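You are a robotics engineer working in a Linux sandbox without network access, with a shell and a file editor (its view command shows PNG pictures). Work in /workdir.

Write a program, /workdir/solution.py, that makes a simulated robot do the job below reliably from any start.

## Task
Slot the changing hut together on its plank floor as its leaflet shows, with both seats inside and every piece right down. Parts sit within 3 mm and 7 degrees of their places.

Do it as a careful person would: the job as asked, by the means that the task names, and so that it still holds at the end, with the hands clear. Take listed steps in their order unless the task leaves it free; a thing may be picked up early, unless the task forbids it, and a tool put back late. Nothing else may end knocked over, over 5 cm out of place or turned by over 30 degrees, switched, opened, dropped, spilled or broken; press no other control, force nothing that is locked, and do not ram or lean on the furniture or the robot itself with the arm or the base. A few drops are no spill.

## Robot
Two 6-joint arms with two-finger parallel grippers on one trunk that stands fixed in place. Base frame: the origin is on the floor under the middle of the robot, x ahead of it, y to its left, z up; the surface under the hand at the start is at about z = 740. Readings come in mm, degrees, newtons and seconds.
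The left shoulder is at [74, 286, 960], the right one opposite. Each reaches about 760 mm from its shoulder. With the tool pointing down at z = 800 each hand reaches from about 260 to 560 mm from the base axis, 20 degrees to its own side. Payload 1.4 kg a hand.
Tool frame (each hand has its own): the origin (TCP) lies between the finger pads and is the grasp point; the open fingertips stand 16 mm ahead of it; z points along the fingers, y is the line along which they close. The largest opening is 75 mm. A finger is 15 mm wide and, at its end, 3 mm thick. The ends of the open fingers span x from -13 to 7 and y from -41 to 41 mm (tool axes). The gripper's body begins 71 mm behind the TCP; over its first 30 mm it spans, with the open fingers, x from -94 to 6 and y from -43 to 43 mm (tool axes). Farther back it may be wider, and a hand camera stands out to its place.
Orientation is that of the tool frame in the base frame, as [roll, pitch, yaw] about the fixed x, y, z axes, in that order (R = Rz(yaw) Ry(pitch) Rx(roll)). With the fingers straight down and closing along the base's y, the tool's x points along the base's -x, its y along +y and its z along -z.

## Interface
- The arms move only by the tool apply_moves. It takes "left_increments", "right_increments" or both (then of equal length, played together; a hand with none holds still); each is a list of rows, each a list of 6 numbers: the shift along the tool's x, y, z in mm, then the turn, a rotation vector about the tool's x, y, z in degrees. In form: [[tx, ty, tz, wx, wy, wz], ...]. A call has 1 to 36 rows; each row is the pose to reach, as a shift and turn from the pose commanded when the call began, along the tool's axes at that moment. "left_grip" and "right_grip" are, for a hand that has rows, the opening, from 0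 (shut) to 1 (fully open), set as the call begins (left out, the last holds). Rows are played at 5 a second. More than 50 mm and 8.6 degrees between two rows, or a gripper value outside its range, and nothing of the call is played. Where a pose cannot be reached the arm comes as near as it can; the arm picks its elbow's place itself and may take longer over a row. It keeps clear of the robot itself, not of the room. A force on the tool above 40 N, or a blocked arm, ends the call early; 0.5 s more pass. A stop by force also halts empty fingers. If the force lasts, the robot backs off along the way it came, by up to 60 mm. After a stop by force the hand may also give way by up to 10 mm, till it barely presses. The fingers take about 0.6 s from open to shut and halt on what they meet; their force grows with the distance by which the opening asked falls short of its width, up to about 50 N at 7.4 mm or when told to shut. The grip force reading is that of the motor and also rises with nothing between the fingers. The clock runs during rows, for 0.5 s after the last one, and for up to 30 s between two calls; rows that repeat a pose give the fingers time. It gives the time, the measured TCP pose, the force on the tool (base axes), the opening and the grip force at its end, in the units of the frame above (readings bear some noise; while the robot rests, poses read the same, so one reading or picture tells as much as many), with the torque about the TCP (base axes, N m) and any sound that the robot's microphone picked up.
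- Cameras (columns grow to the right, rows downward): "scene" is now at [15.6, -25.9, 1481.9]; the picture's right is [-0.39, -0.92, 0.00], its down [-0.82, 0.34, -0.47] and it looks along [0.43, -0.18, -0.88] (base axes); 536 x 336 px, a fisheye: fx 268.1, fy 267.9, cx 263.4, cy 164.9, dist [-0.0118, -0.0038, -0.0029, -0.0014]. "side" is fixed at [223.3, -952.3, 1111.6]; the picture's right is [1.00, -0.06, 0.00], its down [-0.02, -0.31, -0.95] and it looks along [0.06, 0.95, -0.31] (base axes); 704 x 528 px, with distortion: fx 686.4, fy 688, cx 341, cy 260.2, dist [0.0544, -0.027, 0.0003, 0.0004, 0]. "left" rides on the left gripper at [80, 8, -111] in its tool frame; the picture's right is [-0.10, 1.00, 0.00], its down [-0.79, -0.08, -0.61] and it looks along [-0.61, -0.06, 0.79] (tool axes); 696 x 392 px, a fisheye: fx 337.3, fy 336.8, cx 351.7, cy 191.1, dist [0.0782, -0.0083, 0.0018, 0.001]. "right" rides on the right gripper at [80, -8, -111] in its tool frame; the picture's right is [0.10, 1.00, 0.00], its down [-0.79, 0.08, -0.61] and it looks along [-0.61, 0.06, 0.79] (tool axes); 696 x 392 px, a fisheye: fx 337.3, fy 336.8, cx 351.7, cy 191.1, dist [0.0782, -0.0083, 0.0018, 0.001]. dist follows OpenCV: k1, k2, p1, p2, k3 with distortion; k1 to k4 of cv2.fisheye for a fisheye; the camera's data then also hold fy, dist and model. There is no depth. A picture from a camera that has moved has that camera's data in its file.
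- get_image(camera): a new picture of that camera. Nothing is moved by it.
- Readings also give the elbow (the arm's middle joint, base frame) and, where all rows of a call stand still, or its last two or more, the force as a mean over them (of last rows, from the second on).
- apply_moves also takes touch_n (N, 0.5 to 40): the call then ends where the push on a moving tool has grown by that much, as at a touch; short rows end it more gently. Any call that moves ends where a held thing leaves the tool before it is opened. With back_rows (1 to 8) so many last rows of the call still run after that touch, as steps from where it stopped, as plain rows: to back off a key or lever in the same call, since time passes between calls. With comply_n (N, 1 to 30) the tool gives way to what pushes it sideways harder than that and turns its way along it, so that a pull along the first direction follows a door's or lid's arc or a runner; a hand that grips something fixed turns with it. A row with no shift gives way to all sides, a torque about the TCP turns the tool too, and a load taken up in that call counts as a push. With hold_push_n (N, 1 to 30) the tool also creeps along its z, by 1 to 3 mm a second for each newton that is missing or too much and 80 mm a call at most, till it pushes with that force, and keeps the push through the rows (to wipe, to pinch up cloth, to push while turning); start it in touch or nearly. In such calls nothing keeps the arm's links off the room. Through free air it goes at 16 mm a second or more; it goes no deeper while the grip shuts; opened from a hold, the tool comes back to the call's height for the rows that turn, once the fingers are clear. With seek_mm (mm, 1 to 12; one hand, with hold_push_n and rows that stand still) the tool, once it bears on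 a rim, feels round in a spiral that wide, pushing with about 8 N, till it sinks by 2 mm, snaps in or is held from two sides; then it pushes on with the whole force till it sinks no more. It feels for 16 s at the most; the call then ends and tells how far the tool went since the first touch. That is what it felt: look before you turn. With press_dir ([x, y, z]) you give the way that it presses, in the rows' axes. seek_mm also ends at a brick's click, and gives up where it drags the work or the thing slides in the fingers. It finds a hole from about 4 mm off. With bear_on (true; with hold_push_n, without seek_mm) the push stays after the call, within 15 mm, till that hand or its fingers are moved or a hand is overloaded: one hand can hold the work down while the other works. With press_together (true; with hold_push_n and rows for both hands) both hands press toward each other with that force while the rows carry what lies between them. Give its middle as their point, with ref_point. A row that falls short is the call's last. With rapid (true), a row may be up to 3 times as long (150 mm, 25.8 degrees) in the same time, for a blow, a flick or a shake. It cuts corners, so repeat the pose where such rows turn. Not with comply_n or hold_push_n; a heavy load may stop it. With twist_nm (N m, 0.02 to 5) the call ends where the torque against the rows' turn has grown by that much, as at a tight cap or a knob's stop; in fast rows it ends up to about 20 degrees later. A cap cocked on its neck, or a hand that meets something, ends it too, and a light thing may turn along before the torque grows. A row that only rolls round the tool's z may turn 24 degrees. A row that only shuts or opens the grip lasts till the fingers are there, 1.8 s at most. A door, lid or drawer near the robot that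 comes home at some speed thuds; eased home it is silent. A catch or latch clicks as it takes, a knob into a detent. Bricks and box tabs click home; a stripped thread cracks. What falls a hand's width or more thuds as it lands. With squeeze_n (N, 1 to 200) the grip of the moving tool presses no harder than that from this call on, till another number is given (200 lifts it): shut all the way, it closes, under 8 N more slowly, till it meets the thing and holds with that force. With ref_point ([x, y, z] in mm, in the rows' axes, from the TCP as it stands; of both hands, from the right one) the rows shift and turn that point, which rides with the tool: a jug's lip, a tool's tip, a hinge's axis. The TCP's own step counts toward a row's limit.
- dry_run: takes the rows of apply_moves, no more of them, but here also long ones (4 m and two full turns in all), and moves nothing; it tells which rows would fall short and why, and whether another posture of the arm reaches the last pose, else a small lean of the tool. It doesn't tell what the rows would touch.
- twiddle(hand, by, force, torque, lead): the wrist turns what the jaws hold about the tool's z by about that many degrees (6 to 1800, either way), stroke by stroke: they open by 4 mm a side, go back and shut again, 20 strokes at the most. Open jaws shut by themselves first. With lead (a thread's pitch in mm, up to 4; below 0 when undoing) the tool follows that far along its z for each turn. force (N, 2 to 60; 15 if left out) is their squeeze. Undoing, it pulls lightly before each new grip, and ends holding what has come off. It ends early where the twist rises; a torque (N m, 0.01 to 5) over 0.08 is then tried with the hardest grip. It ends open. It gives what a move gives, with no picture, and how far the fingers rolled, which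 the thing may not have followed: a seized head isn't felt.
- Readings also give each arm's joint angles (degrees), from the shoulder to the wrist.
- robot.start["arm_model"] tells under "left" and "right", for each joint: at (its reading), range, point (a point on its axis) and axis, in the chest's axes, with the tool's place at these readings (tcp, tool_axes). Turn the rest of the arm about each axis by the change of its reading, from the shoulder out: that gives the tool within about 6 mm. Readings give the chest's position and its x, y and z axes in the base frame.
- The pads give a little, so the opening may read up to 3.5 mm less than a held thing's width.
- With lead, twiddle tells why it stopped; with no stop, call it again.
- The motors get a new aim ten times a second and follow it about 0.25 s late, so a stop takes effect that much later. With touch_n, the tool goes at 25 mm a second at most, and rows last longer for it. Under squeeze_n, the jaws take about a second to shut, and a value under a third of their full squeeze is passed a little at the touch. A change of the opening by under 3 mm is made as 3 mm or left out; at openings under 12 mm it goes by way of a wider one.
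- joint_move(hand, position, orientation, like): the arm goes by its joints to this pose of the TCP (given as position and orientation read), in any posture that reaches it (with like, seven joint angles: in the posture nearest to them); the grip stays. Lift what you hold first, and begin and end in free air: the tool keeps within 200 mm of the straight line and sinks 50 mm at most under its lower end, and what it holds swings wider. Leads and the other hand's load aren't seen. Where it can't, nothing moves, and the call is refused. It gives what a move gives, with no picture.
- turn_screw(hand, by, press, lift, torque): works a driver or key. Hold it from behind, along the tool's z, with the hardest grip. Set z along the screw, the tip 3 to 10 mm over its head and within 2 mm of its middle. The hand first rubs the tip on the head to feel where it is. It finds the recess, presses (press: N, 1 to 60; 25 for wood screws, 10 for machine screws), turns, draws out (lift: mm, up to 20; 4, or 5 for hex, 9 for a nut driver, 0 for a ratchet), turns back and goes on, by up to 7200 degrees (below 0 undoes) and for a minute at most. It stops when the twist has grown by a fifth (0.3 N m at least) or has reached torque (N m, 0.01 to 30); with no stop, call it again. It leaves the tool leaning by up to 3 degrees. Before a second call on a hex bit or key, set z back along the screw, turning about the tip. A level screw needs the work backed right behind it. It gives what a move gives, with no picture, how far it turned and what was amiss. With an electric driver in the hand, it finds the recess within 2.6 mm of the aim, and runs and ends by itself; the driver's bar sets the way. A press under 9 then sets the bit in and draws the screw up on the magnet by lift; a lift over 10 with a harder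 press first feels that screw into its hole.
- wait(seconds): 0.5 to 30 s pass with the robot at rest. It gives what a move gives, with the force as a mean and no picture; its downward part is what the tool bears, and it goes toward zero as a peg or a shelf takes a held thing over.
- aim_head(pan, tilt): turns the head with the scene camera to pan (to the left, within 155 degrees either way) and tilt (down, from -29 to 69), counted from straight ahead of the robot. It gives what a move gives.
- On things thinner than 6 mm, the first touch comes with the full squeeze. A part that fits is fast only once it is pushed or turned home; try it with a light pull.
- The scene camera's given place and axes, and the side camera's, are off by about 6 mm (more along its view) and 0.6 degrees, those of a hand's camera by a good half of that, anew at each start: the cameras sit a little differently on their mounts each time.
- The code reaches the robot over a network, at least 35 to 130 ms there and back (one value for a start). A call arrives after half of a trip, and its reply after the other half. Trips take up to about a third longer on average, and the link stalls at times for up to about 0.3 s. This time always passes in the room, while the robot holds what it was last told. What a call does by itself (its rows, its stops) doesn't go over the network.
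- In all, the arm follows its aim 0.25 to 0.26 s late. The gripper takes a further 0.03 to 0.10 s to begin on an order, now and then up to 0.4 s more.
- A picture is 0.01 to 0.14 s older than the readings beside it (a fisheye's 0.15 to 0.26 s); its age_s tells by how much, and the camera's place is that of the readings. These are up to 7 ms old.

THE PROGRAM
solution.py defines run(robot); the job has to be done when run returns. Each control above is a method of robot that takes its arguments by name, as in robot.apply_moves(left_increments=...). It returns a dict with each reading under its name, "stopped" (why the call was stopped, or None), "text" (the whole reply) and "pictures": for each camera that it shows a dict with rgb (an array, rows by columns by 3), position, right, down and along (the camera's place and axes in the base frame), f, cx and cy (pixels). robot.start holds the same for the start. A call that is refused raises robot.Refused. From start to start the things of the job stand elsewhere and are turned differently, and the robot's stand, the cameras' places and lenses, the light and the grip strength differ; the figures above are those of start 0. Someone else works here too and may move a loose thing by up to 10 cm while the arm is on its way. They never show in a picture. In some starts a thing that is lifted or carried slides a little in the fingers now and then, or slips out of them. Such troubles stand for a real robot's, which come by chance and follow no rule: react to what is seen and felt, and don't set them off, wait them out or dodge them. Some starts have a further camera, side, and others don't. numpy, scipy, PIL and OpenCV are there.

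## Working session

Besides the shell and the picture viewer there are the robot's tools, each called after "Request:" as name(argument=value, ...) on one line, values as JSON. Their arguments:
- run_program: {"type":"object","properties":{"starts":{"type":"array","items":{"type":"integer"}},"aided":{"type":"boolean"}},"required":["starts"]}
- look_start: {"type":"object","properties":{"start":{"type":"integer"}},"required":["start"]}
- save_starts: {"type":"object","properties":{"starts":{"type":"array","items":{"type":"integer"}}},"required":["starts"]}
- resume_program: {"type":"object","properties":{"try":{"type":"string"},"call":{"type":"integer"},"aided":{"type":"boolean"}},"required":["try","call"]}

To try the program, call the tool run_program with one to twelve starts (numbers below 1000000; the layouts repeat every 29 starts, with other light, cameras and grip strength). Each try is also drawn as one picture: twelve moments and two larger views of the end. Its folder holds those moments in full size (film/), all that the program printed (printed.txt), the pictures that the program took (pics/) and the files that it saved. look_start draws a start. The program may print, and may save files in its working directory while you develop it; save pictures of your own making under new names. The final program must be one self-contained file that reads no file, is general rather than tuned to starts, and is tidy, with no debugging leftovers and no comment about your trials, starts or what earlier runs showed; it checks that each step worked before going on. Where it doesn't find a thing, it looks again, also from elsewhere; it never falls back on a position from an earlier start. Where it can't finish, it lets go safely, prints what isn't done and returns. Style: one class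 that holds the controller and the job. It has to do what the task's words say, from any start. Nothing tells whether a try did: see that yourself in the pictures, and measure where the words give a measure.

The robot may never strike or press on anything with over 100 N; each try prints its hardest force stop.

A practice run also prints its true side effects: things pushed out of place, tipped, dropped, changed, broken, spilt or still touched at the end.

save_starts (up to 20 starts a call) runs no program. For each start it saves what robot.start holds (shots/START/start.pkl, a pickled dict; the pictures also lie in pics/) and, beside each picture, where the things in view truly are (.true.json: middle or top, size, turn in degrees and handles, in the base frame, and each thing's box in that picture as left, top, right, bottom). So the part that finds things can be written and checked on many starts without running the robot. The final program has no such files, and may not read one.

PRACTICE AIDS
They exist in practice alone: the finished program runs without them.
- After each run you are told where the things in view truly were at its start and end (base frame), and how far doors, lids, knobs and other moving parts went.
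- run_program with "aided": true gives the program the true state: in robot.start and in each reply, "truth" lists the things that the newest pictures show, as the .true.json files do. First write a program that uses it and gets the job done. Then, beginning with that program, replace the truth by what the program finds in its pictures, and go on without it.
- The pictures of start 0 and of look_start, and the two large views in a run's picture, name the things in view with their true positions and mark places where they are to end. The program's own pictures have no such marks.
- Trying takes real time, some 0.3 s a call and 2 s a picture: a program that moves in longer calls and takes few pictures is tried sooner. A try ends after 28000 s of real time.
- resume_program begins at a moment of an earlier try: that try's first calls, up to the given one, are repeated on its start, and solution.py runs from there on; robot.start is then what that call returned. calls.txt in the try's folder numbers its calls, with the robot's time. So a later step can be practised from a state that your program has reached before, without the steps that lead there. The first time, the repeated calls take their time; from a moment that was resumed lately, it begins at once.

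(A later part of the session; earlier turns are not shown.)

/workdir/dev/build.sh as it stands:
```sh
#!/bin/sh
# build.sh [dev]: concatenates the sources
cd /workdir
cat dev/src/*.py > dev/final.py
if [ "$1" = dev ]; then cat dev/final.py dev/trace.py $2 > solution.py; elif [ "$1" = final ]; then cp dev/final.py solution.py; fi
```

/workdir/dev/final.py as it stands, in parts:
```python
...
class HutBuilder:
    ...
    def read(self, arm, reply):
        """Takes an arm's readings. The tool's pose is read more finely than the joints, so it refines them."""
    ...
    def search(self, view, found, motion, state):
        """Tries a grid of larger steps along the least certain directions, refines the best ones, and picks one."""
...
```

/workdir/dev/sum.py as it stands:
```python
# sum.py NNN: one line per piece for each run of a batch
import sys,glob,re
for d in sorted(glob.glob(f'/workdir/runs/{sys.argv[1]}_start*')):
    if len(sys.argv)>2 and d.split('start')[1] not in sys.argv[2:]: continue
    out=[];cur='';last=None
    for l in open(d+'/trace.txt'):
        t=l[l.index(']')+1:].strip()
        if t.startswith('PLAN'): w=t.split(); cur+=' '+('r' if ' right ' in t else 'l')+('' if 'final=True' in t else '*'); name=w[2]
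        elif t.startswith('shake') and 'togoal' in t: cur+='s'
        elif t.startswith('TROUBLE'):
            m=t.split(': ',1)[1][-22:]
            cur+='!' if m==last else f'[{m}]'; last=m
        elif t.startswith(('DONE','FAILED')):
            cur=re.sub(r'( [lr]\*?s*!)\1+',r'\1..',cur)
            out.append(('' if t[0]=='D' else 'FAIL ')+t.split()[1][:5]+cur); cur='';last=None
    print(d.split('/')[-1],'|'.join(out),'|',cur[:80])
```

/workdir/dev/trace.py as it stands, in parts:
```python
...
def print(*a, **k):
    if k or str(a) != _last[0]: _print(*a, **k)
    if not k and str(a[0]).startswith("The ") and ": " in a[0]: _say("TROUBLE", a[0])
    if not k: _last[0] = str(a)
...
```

Request:
run_program(starts=[174,178,181,182,184,185,187,189,197,200])

```text
start 174: the program ran to its end; ended at 1155 s after 446 calls; force stops 0; side effects: none; picture: runs/037_start174/film.png
truly, at the start (base frame, mm): cabin seat middle [229.0, -201.0, 760.0], turned -138.0 degrees; cabin seat middle [215.0, -405.0, 760.0], turned -90.0 degrees; striped gable middle [420.0, 40.0, 809.0], turned 0.0 degrees; striped gable middle [420.0, 90.0, 809.0], turned 0.0 degrees; striped gable middle [420.0, 140.0, 809.0], turned 0.0 degrees; plain cabin wall middle [475.0, -375.0, 787.0], turned -90.0 degrees; doorway wall middle [428.0, -375.0, 787.0], turned -90.0 degrees; pink cabin door middle [305.0, 40.0, 783.0], turned 0.0 degrees; purple cabin door middle [305.0, 90.0, 783.0], turned 0.0 degrees; picket fence middle [225.0, 50.0, 772.0], turned -90.0 degrees; picket fence middle [225.0, 140.0, 772.0], turned -90.0 degrees; cabin roof middle [322.0, -375.0, 776.0], turned -90.0 degrees; pennant flag middle [305.0, 175.0, 779.0], turned 90.0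 degrees; plank floor middle [360.0, -130.0, 754.0], turned -90.0 degrees; hut work board middle [340.0, -130.0, 750.0], turned -90.0 degrees; changing hut leaflet middle [660.0, -63.0, 873.0], turned -83.0 degrees
truly, at the end (base frame, mm): cabin seat middle [410.0, -95.0, 765.0], turned -90.0 degrees; cabin seat middle [410.0, -165.0, 765.0], turned -91.0 degrees; striped gable middle [390.0, -199.0, 811.0], turned 0.0 degrees; striped gable middle [390.0, -129.0, 811.0], turned 0.0 degrees; striped gable middle [390.0, -59.0, 811.0], turned 0.0 degrees; plain cabin wall middle [430.0, -130.0, 800.0], turned -90.0 degrees; doorway wall middle [351.0, -129.0, 800.0], turned -90.0 degrees; pink cabin door middle [330.0, -77.0, 785.0], turned 1.0 degrees; purple cabin door middle [330.0, -182.0, 785.0], turned 0.0 degrees; picket fence middle [278.0, -202.0, 774.0], turned -90.0 degrees; picket fence middle [278.0, -57.0, 774.0], turned -90.0 degrees; cabin roof middle [390.0, -128.0, 858.0], turned -90.0 degrees; pennant flag middle [390.0, -144.0, 905.0], turned -90.0 degrees; tower staircase middle [475.0, -650.0, 775.0], turned -90.0 degrees; slide tower middle [475.0, -730.0, 781.0], turned -90.0 degrees; plank floor middle [361.0, -130.0, 754.0], turned -90.0 degrees
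The hut is built.

start 178: the program ran to its end; ended at 1332 s after 496 calls; force stops 0; side effects: none; picture: runs/037_start178/film.png
truly, at the start (base frame, mm): cabin seat middle [190.0, -244.0, 760.0], turned 71.0 degrees; cabin seat middle [192.0, -341.0, 760.0], turned 103.0 degrees; striped gable middle [420.0, 90.0, 809.0], turned 0.0 degrees; striped gable middle [420.0, 140.0, 809.0], turned 0.0 degrees; striped gable middle [420.0, 190.0, 809.0], turned 0.0 degrees; plain cabin wall middle [475.0, -325.0, 787.0], turned -90.0 degrees; doorway wall middle [428.0, -325.0, 787.0], turned -90.0 degrees; pink cabin door middle [305.0, 90.0, 783.0], turned 0.0 degrees; purple cabin door middle [305.0, 140.0, 783.0], turned 0.0 degrees; picket fence middle [225.0, 100.0, 772.0], turned -90.0 degrees; picket fence middle [225.0, 190.0, 772.0], turned -90.0 degrees; cabin roof middle [331.0, -340.0, 776.0], turned -94.0 degrees; pennant flag middle [305.0, 225.0, 779.0], turned 90.0 degrees; plank floor middle [360.0, -80.0, 754.0], turned -90.0 degrees; hut work board middle [340.0, -80.0, 750.0], turned -90.0 degrees; changing hut leaflet middle [635.0, -192.0, 873.0], turned -96.0 degrees
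truly, at the end (base frame, mm): cabin seat middle [410.0, -45.0, 765.0], turned 89.0 degrees; cabin seat middle [410.0, -115.0, 765.0], turned 90.0 degrees; striped gable middle [390.0, -150.0, 811.0], turned 0.0 degrees; striped gable middle [390.0, -80.0, 811.0], turned 0.0 degrees; striped gable middle [390.0, -10.0, 811.0], turned 0.0 degrees; plain cabin wall middle [430.0, -80.0, 800.0], turned -90.0 degrees; doorway wall middle [350.0, -80.0, 800.0], turned -90.0 degrees; pink cabin door middle [330.0, -27.0, 785.0], turned 0.0 degrees; purple cabin door middle [329.0, -133.0, 785.0], turned 0.0 degrees; picket fence middle [277.0, -152.0, 774.0], turned -90.0 degrees; picket fence middle [278.0, -8.0, 774.0], turned -90.0 degrees; cabin roof middle [390.0, -80.0, 858.0], turned -90.0 degrees; pennant flag middle [390.0, -95.0, 905.0], turned -91.0 degrees; tower staircase middle [475.0, -600.0, 775.0], turned -90.0 degrees; slide tower middle [475.0, -680.0, 781.0], turned -90.0 degrees; striped lifebuoy middle [425.0, -745.0, 746.0], turned -90.0 degrees
The hut is built.

start 181: the program ran to its end; ended at 1350 s after 518 calls; force stops 0; side effects: none; picture: runs/037_start181/film.png
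truly, at the start (base frame, mm): cabin seat middle [222.0, -304.0, 760.0], turned 101.0 degrees; cabin seat middle [168.0, -404.0, 754.0], turned -85.0 degrees; striped gable middle [420.0, 140.0, 809.0], turned 0.0 degrees; striped gable middle [420.0, 190.0, 809.0], turned 0.0 degrees; striped gable middle [420.0, 240.0, 809.0], turned 0.0 degrees; plain cabin wall middle [475.0, -275.0, 787.0], turned -90.0 degrees; doorway wall middle [428.0, -275.0, 787.0], turned -90.0 degrees; pink cabin door middle [305.0, 140.0, 783.0], turned 0.0 degrees; purple cabin door middle [305.0, 190.0, 783.0], turned 0.0 degrees; picket fence middle [225.0, 150.0, 772.0], turned -90.0 degrees; picket fence middle [225.0, 240.0, 772.0], turned -90.0 degrees; cabin roof middle [322.0, -275.0, 776.0], turned -90.0 degrees; pennant flag middle [305.0, 275.0, 779.0], turned 90.0 degrees; hut work board middle [340.0, -30.0, 750.0], turned -90.0 degrees; plank floor middle [360.0, -30.0, 754.0], turned -90.0 degrees; changing hut leaflet middle [675.0, 30.0, 873.0], turned -79.0 degrees
truly, at the end (base frame, mm): cabin seat middle [411.0, 5.0, 765.0], turned -90.0 degrees; cabin seat middle [411.0, -65.0, 765.0], turned -90.0 degrees; striped gable middle [390.0, -100.0, 811.0], turned 0.0 degrees; striped gable middle [390.0, -30.0, 811.0], turned 0.0 degrees; striped gable middle [390.0, 40.0, 811.0], turned 0.0 degrees; plain cabin wall middle [430.0, -30.0, 800.0], turned -90.0 degrees; doorway wall middle [350.0, -30.0, 800.0], turned -90.0 degrees; pink cabin door middle [330.0, 23.0, 785.0], turned 0.0 degrees; purple cabin door middle [330.0, -83.0, 785.0], turned 0.0 degrees; picket fence middle [277.0, -102.0, 774.0], turned -90.0 degrees; picket fence middle [278.0,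 42.0, 774.0], turned -90.0 degrees; cabin roof middle [390.0, -30.0, 858.0], turned -90.0 degrees; pennant flag middle [390.0, -45.0, 905.0], turned -91.0 degrees; tower staircase middle [475.0, -550.0, 775.0], turned -90.0 degrees; slide tower middle [475.0, -630.0, 781.0], turned -90.0 degrees; striped lifebuoy middle [425.0, -695.0, 746.0], turned -90.0 degrees
The hut is built.

start 182: the program ran to its end; ended at 1488 s after 544 calls; force stops 0; side effects: none; picture: runs/037_start182/film.png
truly, at the start (base frame, mm): cabin seat middle [223.0, -181.0, 760.0], turned 177.0 degrees; cabin seat middle [216.0, -314.0, 749.0], turned -14.0 degrees; striped gable middle [420.0, 240.0, 809.0], turned 0.0 degrees; striped gable middle [420.0, 290.0, 809.0], turned 0.0 degrees; striped gable middle [420.0, 340.0, 809.0], turned 0.0 degrees; plain cabin wall middle [475.0, -175.0, 787.0], turned -90.0 degrees; doorway wall middle [428.0, -175.0, 787.0], turned -90.0 degrees; pink cabin door middle [305.0, 240.0, 783.0], turned 0.0 degrees; purple cabin door middle [305.0, 290.0, 783.0], turned 0.0 degrees; picket fence middle [225.0, 250.0, 772.0], turned -90.0 degrees; picket fence middle [225.0, 340.0, 772.0], turned -90.0 degrees; cabin roof middle [322.0, -175.0, 776.0], turned -90.0 degrees; pennant flag middle [305.0, 375.0, 779.0], turned 90.0 degrees; plank floor middle [360.0, 70.0, 754.0], turned -90.0 degrees; hut work board middle [340.0, 70.0, 750.0], turned -90.0 degrees; changing hut leaflet middle [678.0, 13.0, 873.0], turned -78.0 degrees
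truly, at the end (base frame, mm): cabin seat middle [410.0, 105.0, 765.0], turned 90.0 degrees; cabin seat middle [410.0, 35.0, 765.0], turned 90.0 degrees; striped gable middle [390.0, 0.0, 811.0], turned 0.0 degrees; striped gable middle [390.0, 69.0, 811.0], turned 0.0 degrees; striped gable middle [390.0, 139.0, 811.0], turned 0.0 degrees; plain cabin wall middle [430.0, 70.0, 800.0], turned -90.0 degrees; doorway wall middle [350.0, 70.0, 800.0], turned -90.0 degrees; pink cabin door middle [329.0, 123.0, 785.0], turned 0.0 degrees; purple cabin door middle [329.0, 17.0, 785.0], turned 0.0 degrees; picket fence middle [277.0, -2.0, 774.0], turned -90.0 degrees; picket fence middle [277.0, 142.0, 774.0], turned -90.0 degrees; cabin roof middle [390.0, 69.0, 858.0], turned -90.0 degrees; pennant flag middle [390.0, 54.0, 905.0], turned -91.0 degrees; tower staircase middle [475.0, -450.0, 775.0], turned -90.0 degrees; slide tower middle [475.0, -530.0, 781.0], turned -90.0 degrees; striped lifebuoy middle [425.0, -595.0, 746.0], turned -90.0 degrees
The seat: it is no longer where it was seen.
The hut is built.

start 184: the program ran to its end; ended at 1575 s after 570 calls; force stops 0; side effects: none; picture: runs/037_start184/film.png
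truly, at the start (base frame, mm): cabin seat middle [292.0, -330.0, 760.0], turned 178.0 degrees; cabin seat middle [284.0, -507.0, 749.0], turned 157.0 degrees; striped gable middle [520.0, 40.0, 809.0], turned 0.0 degrees; striped gable middle [520.0, 90.0, 809.0], turned 0.0 degrees; striped gable middle [520.0, 140.0, 809.0], turned 0.0 degrees; plain cabin wall middle [575.0, -375.0, 787.0], turned -90.0 degrees; doorway wall middle [528.0, -375.0, 787.0], turned -90.0 degrees; pink cabin door middle [405.0, 40.0, 783.0], turned 0.0 degrees; purple cabin door middle [405.0, 90.0, 783.0], turned 0.0 degrees; picket fence middle [325.0, 50.0, 772.0], turned -90.0 degrees; picket fence middle [325.0, 140.0, 772.0], turned -90.0 degrees; cabin roof middle [422.0, -375.0, 776.0], turned -90.0 degrees; pennant flag middle [405.0, 175.0, 779.0], turned 90.0 degrees; plank floor middle [460.0, -130.0, 754.0], turned -90.0 degrees; hut work board middle [440.0, -130.0, 750.0], turned -90.0 degrees
truly, at the end (base frame, mm): cabin seat middle [511.0, -95.0, 765.0], turned 90.0 degrees; cabin seat middle [510.0, -165.0, 765.0], turned 89.0 degrees; striped gable middle [490.0, -200.0, 811.0], turned 0.0 degrees; striped gable middle [490.0, -130.0, 811.0], turned 0.0 degrees; striped gable middle [490.0, -60.0, 811.0], turned 0.0 degrees; plain cabin wall middle [530.0, -130.0, 800.0], turned -90.0 degrees; doorway wall middle [451.0, -130.0, 800.0], turned -90.0 degrees; pink cabin door middle [430.0, -77.0, 785.0], turned 0.0 degrees; purple cabin door middle [430.0, -183.0, 785.0], turned 1.0 degrees; picket fence middle [378.0, -202.0, 774.0], turned -90.0 degrees; picket fence middle [378.0, -57.0, 774.0], turned -90.0 degrees; cabin roof middle [490.0, -130.0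, 858.0], turned -90.0 degrees; pennant flag middle [490.0, -145.0, 905.0], turned -90.0 degrees
The hut is built.

start 185: the program ran to its end; ended at 1421 s after 523 calls; force stops 0; side effects: none; picture: runs/037_start185/film.png
truly, at the start (base frame, mm): cabin seat middle [194.0, -144.0, 760.0], turned -51.0 degrees; cabin seat middle [187.0, -288.0, 760.0], turned 129.0 degrees; striped gable middle [420.0, 240.0, 809.0], turned 0.0 degrees; striped gable middle [420.0, 290.0, 809.0], turned 0.0 degrees; striped gable middle [420.0, 340.0, 809.0], turned 0.0 degrees; plain cabin wall middle [475.0, -175.0, 787.0], turned -90.0 degrees; doorway wall middle [428.0, -175.0, 787.0], turned -90.0 degrees; pink cabin door middle [305.0, 240.0, 783.0], turned 0.0 degrees; purple cabin door middle [305.0, 290.0, 783.0], turned 0.0 degrees; picket fence middle [225.0, 250.0, 772.0], turned -90.0 degrees; picket fence middle [225.0, 340.0, 772.0], turned -90.0 degrees; cabin roof middle [322.0, -175.0, 776.0], turned -90.0 degrees; pennant flag middle [305.0, 375.0, 779.0], turned 90.0 degrees; plank floor middle [360.0, 70.0, 754.0], turned -90.0 degrees; hut work board middle [340.0, 70.0, 750.0], turned -90.0 degrees; changing hut leaflet middle [679.0, 91.0, 873.0], turned -97.0 degrees
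truly, at the end (base frame, mm): cabin seat middle [411.0, 105.0, 765.0], turned -90.0 degrees; cabin seat middle [411.0, 35.0, 765.0], turned -89.0 degrees; striped gable middle [391.0, 0.0, 811.0], turned 0.0 degrees; striped gable middle [392.0, 70.0, 811.0], turned 0.0 degrees; striped gable middle [392.0, 140.0, 811.0], turned 0.0 degrees; plain cabin wall middle [431.0, 70.0, 800.0], turned -90.0 degrees; doorway wall middle [351.0, 69.0, 800.0], turned -90.0 degrees; pink cabin door middle [331.0, 123.0, 785.0], turned 0.0 degrees; purple cabin door middle [331.0, 17.0, 785.0], turned 0.0 degrees; picket fence middle [278.0, -2.0, 774.0], turned -90.0 degrees; picket fence middle [279.0, 143.0, 774.0], turned -90.0 degrees; cabin roof middle [392.0, 70.0, 858.0], turned -90.0 degrees; pennant flag middle [391.0, 55.0, 905.0], turned -90.0 degrees; tower staircase middle [475.0, -450.0, 775.0], turned -90.0 degrees; slide tower middle [475.0, -530.0, 781.0], turned -90.0 degrees; striped lifebuoy middle [425.0, -595.0, 746.0], turned -90.0 degrees
The hut is built.

start 187: the program ran to its end; ended at 1530 s after 555 calls; force stops 0; side effects: none; picture: runs/037_start187/film.png
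truly, at the start (base frame, mm): cabin seat middle [369.0, -163.0, 760.0], turned 146.0 degrees; cabin seat middle [365.0, -305.0, 760.0], turned -90.0 degrees; striped gable middle [570.0, 140.0, 809.0], turned 0.0 degrees; striped gable middle [570.0, 190.0, 809.0], turned 0.0 degrees; striped gable middle [570.0, 240.0, 809.0], turned 0.0 degrees; plain cabin wall middle [625.0, -275.0, 787.0], turned -90.0 degrees; doorway wall middle [578.0, -275.0, 787.0], turned -90.0 degrees; pink cabin door middle [455.0, 140.0, 783.0], turned 0.0 degrees; purple cabin door middle [455.0, 190.0, 783.0], turned 0.0 degrees; picket fence middle [375.0, 150.0, 772.0], turned -90.0 degrees; picket fence middle [375.0, 240.0, 772.0], turned -90.0 degrees; cabin roof middle [472.0, -275.0, 776.0], turned -90.0 degrees; pennant flag middle [455.0, 275.0, 779.0], turned 90.0 degrees; plank floor middle [510.0, -30.0, 754.0], turned -90.0 degrees; hut work board middle [490.0, -30.0, 750.0], turned -90.0 degrees
truly, at the end (base frame, mm): cabin seat middle [533.0, 0.0, 765.0], turned 85.0 degrees; cabin seat middle [527.0, -70.0, 765.0], turned 85.0 degrees; striped gable middle [505.0, -102.0, 811.0], turned -5.0 degrees; striped gable middle [510.0, -33.0, 811.0], turned -5.0 degrees; striped gable middle [516.0, 37.0, 811.0], turned -5.0 degrees; plain cabin wall middle [550.0, -36.0, 800.0], turned -95.0 degrees; doorway wall middle [470.0, -29.0, 800.0], turned -95.0 degrees; pink cabin door middle [454.0, 24.0, 785.0], turned -5.0 degrees; purple cabin door middle [445.0, -81.0, 785.0], turned -5.0 degrees; picket fence middle [392.0, -96.0, 774.0], turned -95.0 degrees; picket fence middle [403.0, 48.0, 774.0], turned -95.0 degrees; cabin roof middle [510.0, -33.0, 858.0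], turned -95.0 degrees; pennant flag middle [509.0, -49.0, 905.0], turned -95.0 degrees
The roof: it does not sit right.
The hut is built.

start 189: the program ran to its end; ended at 1349 s after 532 calls; force stops 0; side effects: none; picture: runs/037_start189/film.png
truly, at the start (base frame, mm): cabin seat middle [216.0, -116.0, 760.0], turned 113.0 degrees; cabin seat middle [190.0, -243.0, 760.0], turned 16.0 degrees; striped gable middle [420.0, 190.0, 809.0], turned 0.0 degrees; striped gable middle [420.0, 240.0, 809.0], turned 0.0 degrees; striped gable middle [420.0, 290.0, 809.0], turned 0.0 degrees; plain cabin wall middle [475.0, -225.0, 787.0], turned -90.0 degrees; doorway wall middle [428.0, -225.0, 787.0], turned -90.0 degrees; pink cabin door middle [305.0, 190.0, 783.0], turned 0.0 degrees; purple cabin door middle [305.0, 240.0, 783.0], turned 0.0 degrees; picket fence middle [225.0, 200.0, 772.0], turned -90.0 degrees; picket fence middle [225.0, 290.0, 772.0], turned -90.0 degrees; cabin roof middle [322.0, -225.0, 776.0], turned -90.0 degrees; pennant flag middle [305.0, 325.0, 779.0], turned 90.0 degrees; plank floor middle [360.0, 20.0, 754.0], turned -90.0 degrees; hut work board middle [340.0, 20.0, 750.0], turned -90.0 degrees; changing hut leaflet middle [630.0, -30.0, 873.0], turned -85.0 degrees
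truly, at the end (base frame, mm): cabin seat middle [410.0, 55.0, 765.0], turned 90.0 degrees; cabin seat middle [411.0, -15.0, 765.0], turned -90.0 degrees; striped gable middle [391.0, -50.0, 811.0], turned -1.0 degrees; striped gable middle [391.0, 20.0, 811.0], turned -1.0 degrees; striped gable middle [391.0, 90.0, 811.0], turned -1.0 degrees; plain cabin wall middle [430.0, 20.0, 800.0], turned -90.0 degrees; doorway wall middle [351.0, 21.0, 800.0], turned -90.0 degrees; pink cabin door middle [330.0, 73.0, 785.0], turned 0.0 degrees; purple cabin door middle [330.0, -33.0, 785.0], turned 0.0 degrees; picket fence middle [277.0, -51.0, 774.0], turned -90.0 degrees; picket fence middle [278.0, 93.0, 774.0], turned -90.0 degrees; cabin roof middle [391.0, 20.0, 858.0], turned -90.0 degrees; pennant flag middle [390.0, 5.0, 905.0], turned -90.0 degrees; tower staircase middle [475.0, -500.0, 775.0], turned -90.0 degrees; slide tower middle [475.0, -580.0, 781.0], turned -90.0 degrees; striped lifebuoy middle [425.0, -645.0, 746.0], turned -90.0 degrees
The plain wall: it does not sit right.
The hut is built.

start 197: the program ran to its end; ended at 1282 s after 479 calls; force stops 0; side effects: none; picture: runs/037_start197/film.png
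truly, at the start (base frame, mm): cabin seat middle [212.0, -47.0, 760.0], turned 28.0 degrees; cabin seat middle [186.0, -125.0, 760.0], turned 134.0 degrees; striped gable middle [420.0, 240.0, 809.0], turned 0.0 degrees; striped gable middle [420.0, 290.0, 809.0], turned 0.0 degrees; striped gable middle [420.0, 340.0, 809.0], turned 0.0 degrees; plain cabin wall middle [475.0, -175.0, 787.0], turned -90.0 degrees; doorway wall middle [428.0, -175.0, 787.0], turned -90.0 degrees; pink cabin door middle [305.0, 240.0, 783.0], turned 0.0 degrees; purple cabin door middle [305.0, 290.0, 783.0], turned 0.0 degrees; picket fence middle [225.0, 250.0, 772.0], turned -90.0 degrees; picket fence middle [225.0, 340.0, 772.0], turned -90.0 degrees; cabin roof middle [322.0, -175.0, 776.0], turned -90.0 degrees; pennant flag middle [305.0, 375.0, 779.0], turned 90.0 degrees; plank floor middle [360.0, 70.0, 754.0], turned -90.0 degrees; hut work board middle [340.0, 70.0, 750.0], turned -90.0 degrees; changing hut leaflet middle [664.0, 53.0, 873.0], turned -99.0 degrees
truly, at the end (base frame, mm): cabin seat middle [411.0, 105.0, 765.0], turned -90.0 degrees; cabin seat middle [411.0, 35.0, 765.0], turned 90.0 degrees; striped gable middle [391.0, 0.0, 811.0], turned 0.0 degrees; striped gable middle [391.0, 69.0, 811.0], turned 0.0 degrees; striped gable middle [391.0, 139.0, 811.0], turned 0.0 degrees; plain cabin wall middle [431.0, 69.0, 800.0], turned -90.0 degrees; doorway wall middle [351.0, 69.0, 800.0], turned -90.0 degrees; pink cabin door middle [330.0, 123.0, 785.0], turned 0.0 degrees; purple cabin door middle [330.0, 17.0, 785.0], turned 0.0 degrees; picket fence middle [278.0, -2.0, 774.0], turned -90.0 degrees; picket fence middle [278.0, 142.0, 774.0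], turned -90.0 degrees; cabin roof middle [391.0, 70.0, 858.0], turned -90.0 degrees; pennant flag middle [390.0, 54.0, 905.0], turned -91.0 degrees; tower staircase middle [475.0, -450.0, 775.0], turned -90.0 degrees; slide tower middle [475.0, -530.0, 781.0], turned -90.0 degrees; striped lifebuoy middle [425.0, -595.0, 746.0], turned -90.0 degrees
The hut is built.

start 200: the program ran to its end; ended at 1524 s after 559 calls; force stops 0; side effects: none; picture: runs/037_start200/film.png
truly, at the start (base frame, mm): cabin seat middle [241.0, -255.0, 760.0], turned 41.0 degrees; cabin seat middle [319.0, -409.0, 749.0], turned 164.0 degrees; striped gable middle [470.0, 140.0, 809.0], turned 0.0 degrees; striped gable middle [470.0, 190.0, 809.0], turned 0.0 degrees; striped gable middle [470.0, 240.0, 809.0], turned 0.0 degrees; plain cabin wall middle [525.0, -275.0, 787.0], turned -90.0 degrees; doorway wall middle [478.0, -275.0, 787.0], turned -90.0 degrees; pink cabin door middle [355.0, 140.0, 783.0], turned 0.0 degrees; purple cabin door middle [355.0, 190.0, 783.0], turned 0.0 degrees; picket fence middle [275.0, 150.0, 772.0], turned -90.0 degrees; picket fence middle [275.0, 240.0, 772.0], turned -90.0 degrees; cabin roof middle [372.0, -275.0, 776.0], turned -90.0 degrees; pennant flag middle [355.0, 275.0, 779.0], turned 90.0 degrees; plank floor middle [410.0, -30.0, 754.0], turned -90.0 degrees; hut work board middle [390.0, -30.0, 750.0], turned -90.0 degrees; changing hut leaflet middle [717.0, 7.0, 873.0], turned -84.0 degrees
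truly, at the end (base frame, mm): cabin seat middle [461.0, 5.0, 765.0], turned -91.0 degrees; cabin seat middle [461.0, -65.0, 765.0], turned -90.0 degrees; striped gable middle [441.0, -100.0, 811.0], turned 0.0 degrees; striped gable middle [441.0, -30.0, 811.0], turned 0.0 degrees; striped gable middle [441.0, 40.0, 811.0], turned 0.0 degrees; plain cabin wall middle [481.0, -31.0, 800.0], turned -90.0 degrees; doorway wall middle [401.0, -30.0, 800.0], turned -90.0 degrees; pink cabin door middle [381.0, 23.0, 785.0], turned 0.0 degrees; purple cabin door middle [380.0, -83.0, 785.0], turned 0.0 degrees; picket fence middle [328.0, -102.0, 774.0], turned -90.0 degrees; picket fence middle [328.0, 43.0, 774.0], turned -90.0 degrees; cabin roof middle [441.0, -29.0, 858.0], turned -90.0 degrees; pennant flag middle [440.0, -45.0, 905.0], turned -91.0 degrees; tower staircase middle [525.0, -550.0, 775.0], turned -90.0 degrees; slide tower middle [525.0, -630.0, 781.0], turned -90.0 degrees; striped lifebuoy middle [475.0, -695.0, 746.0], turned -90.0 degrees
The hut is built.
```

```bash
cd /workdir; python3 dev/sum.py 037 | cut -c1-230; for s in 187 189; do echo "== $s"; grep -B7 -A9 'TROUBLE' runs/037_start$s/trace.txt | grep -vE 'route|opening' | sed -E 's/look#[0-9]+ //; s/ [lr]\?? [0-9.]+\/[0-9]+,[0-9.]+\/[0-9]+(,R[0-9.]+\/[0-9]+)? \[[^]]*\]/ ./g' | cut -c1-170; done; grep -h "END rss" runs/037*/trace.txt
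```

```text
037_start174 seat rs|seat rs|gable rs|gable rs|gable ls|plain rsss|doorw rsss|purpl rss|pink rss|fence rs|fence rs|roof rs|flag l* r | 
037_start178 seat rss|seat rsss|gable rs|gable ls|gable ls|plain rsssss|doorw rsss|purpl rs|pink l*ss ls|fence ls|fence lss|roof rs|flag l* r | 
037_start181 seat rss|seat r*s rss|gable ls|gable ls|gable ls|plain rssssss|doorw rssss|purpl ls|pink ls|fence ls|fence lss|roof rs|flag l | 
037_start182 seat r*ss lss|seat r*[ger where it was seen.] r*s l*s lsss|gable ls|gable ls|gable ls|plain rsss|doorw rsss|purpl l*s ls|pink ls|fence ls|fence ls|roof rsss|flag l | 
037_start184 seat rsss|seat r*s r*s rsssssssss|gable rs|gable rss|gable ls|plain rsssss|doorw rsss|purpl rs|pink rs|fence rs|fence ls|roof rss|flag l* r | 
037_start185 seat lsssss|seat r*ss ls|gable ls|gable ls|gable ls|plain rsssss|doorw rsss|purpl l*s ls|pink ls|fence ls|fence ls|roof rs|flag l | 
037_start187 seat rss|seat rssssss|gable ls|gable ls|gable ls|plain rsss|doorw rsss|purpl ls|pink ls|fence rs|fence ls|roof rsssssssssss[it does not sit right.] rs|flag l* l | 
037_start189 seat ls|seat r*sssss rss|gable ls|gable ls|gable ls|plain rsss[it does not sit right.]|doorw rssss|purpl l*s ls|pink ls|fence ls|fence lss|roof rssss|flag l | 
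037_start197 seat lssss|seat lsssss|gable ls|gable ls|gable ls|plain rsssss|doorw rssssss|purpl l*s ls|pink ls|fence ls|fence ls|roof rss|flag l | 
037_start200 seat r*s rss|seat r*s l*s rsss|gable ls|gable ls|gable ls|plain rsssssss|doorw rsss|purpl ls|pink ls|fence ls|fence lss|roof rss|flag l | 
== 187
[ 1251|2855]     shake c448 e70 off [-1.0  3.4 -0.6] F [-0.6  0.1 -0.2] togoal [ 0.8  1.2 -0.1 -0.2 -0.4  0.2]
[ 1251|2859]   c450 . . | 0.61/493 inhand [ 0.0 -0.0 -0.0  0.0  0.0 -0.0] togoal [ 1.1  1.2 -0.1 -0.2 -0.4  0.2]
[ 1256|2880]     shake c451 e70 off [ 0.3  3.9 -1.0] F [4.1 1.6 1.3] togoal [ 1.2  0.2 -0.5 -0.1 -0.5  0.0]
[ 1256|2884]   c453 . . | 0.60/495 inhand [ 0.0 -0.0  0.0  0.0  0.0 -0.0] togoal [ 1.3  0.3 -0.5 -0.0 -0.5 -0.0]
[ 1263|2897]     glide c456 e69 off [-1.1  0.5 -3.7] F [4.9 1.0 1.0]
[ 1263|2900]   c458 . . | 0.66/440 moved [ 2.1 -0.5 -1.3  0.3  0.6 -0.3] togoal [ 4.2  0.4 -1.8  0.3  0.1 -0.2]
[ 1271|2905] TROUBLE The roof: it does not sit right.
[ 1271|2914] PLAN c459 roof right final=True cost 2.7 w14 from [ 27.7   2.8 125.2] y88 p50 r0 to [ 27.7  -1.4 127.0] y89 p50 r0 (8.2s)
[ 1282|2922]   c462 . | 0.74/240 moved [ 0.2 -0.0  0.0 -0.0 -0.0 -0.1] togoal [ 4.4  0.3 -1.8  0.3  0.1 -0.3]
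[ 1286|2924]     glide c463 e74 off [-3.2 -2.3 -3.5] F [-5.1 -1.3 -1.8]
[ 1288|2926]     glide c464 e73 off [1.3 0.2 1.8] F [-1.6  0.6 -0.4]
[ 1290|2928]     glide c465 e74 off [-0.6 -0.6 -3.8] F [-0.4  0.2 -1.0]
[ 1293|2930]     glide c466 e74 off [1.4 1.0 1.8] F [ 0.3  0.3 -0.1]
[ 1297|2939]   shut c467 gap 13.9
== 189
[  596|1124]     shake c214 e77 off [ 0.3 -1.4 -2.0] F [-0.9 -0.5 -1.8] togoal [-1.7 -0.3 17.8  0.0  0.3 -0.1]
[  596|1128]   c216 . . | 0.89/341 inhand [ 0.2 -0.1 -0.3  0.1 -0.1  0.1] togoal [-1.0 -0.3 18.0 -0.0  0.2 -0.0]
[  604|1146]     shake c217 e80 off [ 0.1 -0.4  5.9] F [ 0.9 -0.1  3.1] togoal [-0.5 -0.5 -0.1 -0.3  0.1 -0.2]
[  604|1150]   c219 . . | 0.92/260 inhand [ 0.3 -0.1 -0.4 -0.0  0.1  0.0] togoal [-1.5 -0.9  0.2 -0.1  0.2 -0.3]
[  611|1162]     glide c222 e78 off [-1.9 -0.4 -3.0] F [-2.4 -0.2 -1.9]
[  611|1165]   c224 . . | 0.89/254 moved [ 0.0 -1.4 -0.6 -1.3  0.0 -0.1] togoal [-1.3 -2.3 -0.0 -1.5  0.3 -0.4]
[  616|1168] TROUBLE The plain wall: it does not sit right.
[  616|1168] DONE plain wall 101 floor [ 0.7  0.4  0.0  0.0  0.0 -0.3]
[  616|1185] PLAN c225 doorway wall right final=True cost 2.0 w3 from [  68.0 -225.0   60.0] y90 p10 r0 to [-9.2 20.4 73.0] y90 p10 r0 (17.2s)
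[  635|1198]   c228 . | 0.87/129 moved [-0.0 -0.8  0.0 -0.5  0.0 -0.1] togoal [-245.0  -80.1  -13.0   -0.5   -0.0    0.2]
[  638|1200]     glide c229 e98 off [-1.3 -1.5 -0.2] F [-0.6 -0.4 -0.8]
[  641|1202]     glide c230 e99 off [-0.0 -0.9 -0.5] F [-0.9 -1.0 -0.2]
[  645|1208]   shut c231 gap 2.9
[  646|1211]   shut c232 gap 2.3
[ 1155|2248] END rss 284
[ 1332|2672] END rss 291
[ 1350|2667] END rss 287
[ 1488|2865] END rss 282
[ 1574|3161] END rss 281
[ 1420|2864] END rss 287
[ 1530|3322] END rss 282
[ 1349|2873] END rss 287
[ 1282|2719] END rss 290
[ 1524|3023] END rss 289
```

```bash
cd /workdir; dev/build.sh final; cmp solution.py dev/final.py && echo same; python3 -m pyflakes solution.py 2>&1 | head; python3 - <<'E'
import ast,re,tokenize,io
src=open('solution.py').read(); t=ast.parse(src)
print('lines',src.count('\n'),'max',max(map(len,src.split('\n'))),'classes',[n.name for n in t.body if isinstance(n,ast.ClassDef)])
names=[n.name for n in ast.walk(t) if isinstance(n,ast.FunctionDef)]+[x.id for n in t.body if isinstance(n,ast.Assign) for g in n.targets for x in ast.walk(g) if isinstance(x,ast.Name)]
print('unused',[n for n in names if len(re.findall(r'\b'+n+r'\b',src))<2])
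print('prints',[l.strip() for l in src.split('\n') if 'print(' in l])
print('suspicious',[l.strip() for l in src.split('\n') if re.search(r'open\(|truth|pickle|debug|trial|TODO|start \d|earlier|imwrite|sleep',l)])
print([k.string for k in tokenize.generate_tokens(io.StringIO(src).readline) if k.type==tokenize.COMMENT and '---' not in k.string])
E
```

```text
same
python3.13: No module named pyflakes
lines 1800 max 120 classes ['HutBuilder']
unused ['__init__']
prints ['print(f"Stopped: {trouble}.")', 'print(f"Not in place: {\', \'.join(undone)}." if undone else "The hut is built.")', 'print(f"The {part.name}: {trouble}.")']
suspicious []
['# the readings that belong to real joints', '# how far each joint trails its command', '# and how much further for each unit of its load', '# how far a piece is lifted before it is carried', '# how far ahead a hand can hold a wall without leaning', '# a step did not work, and has to be tried again', "# the robot's shoulder beam, shoulders and mast, in its base frame", '# no slot holds it', '# the ways it may rest when loose', '# places where it may wait for the other hand or for a new grip, the better kinds first', '# the piece whose top it goes into', "# the weight of its edges when a hand's place is found", '# how far in front of its place it is held first', '# how far it may be tilted as it goes in', '# how far it may be turned out of the plane of the pads', '# its place does not centre it', '# how far apart its stripes look the same', '# how far off its place it may end along x and y, how far turned, and leaning', '# how far it is likely to be shifted and turned from where it was last', '# how far the planning eases its limits for it', '# half as far as the flag leans toward its pennant when it is let go', "# the robot's base frame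; a guess until the board is found", '# the last look did not show the board where it was thought to be', '# its turn only shows from above', '# a hand that close sees it at a grazing angle', '# it may have been fitted two stripes off', '# a high piece is watched from farther off, together with the plank floor', '# where a finger meets its piece']
```

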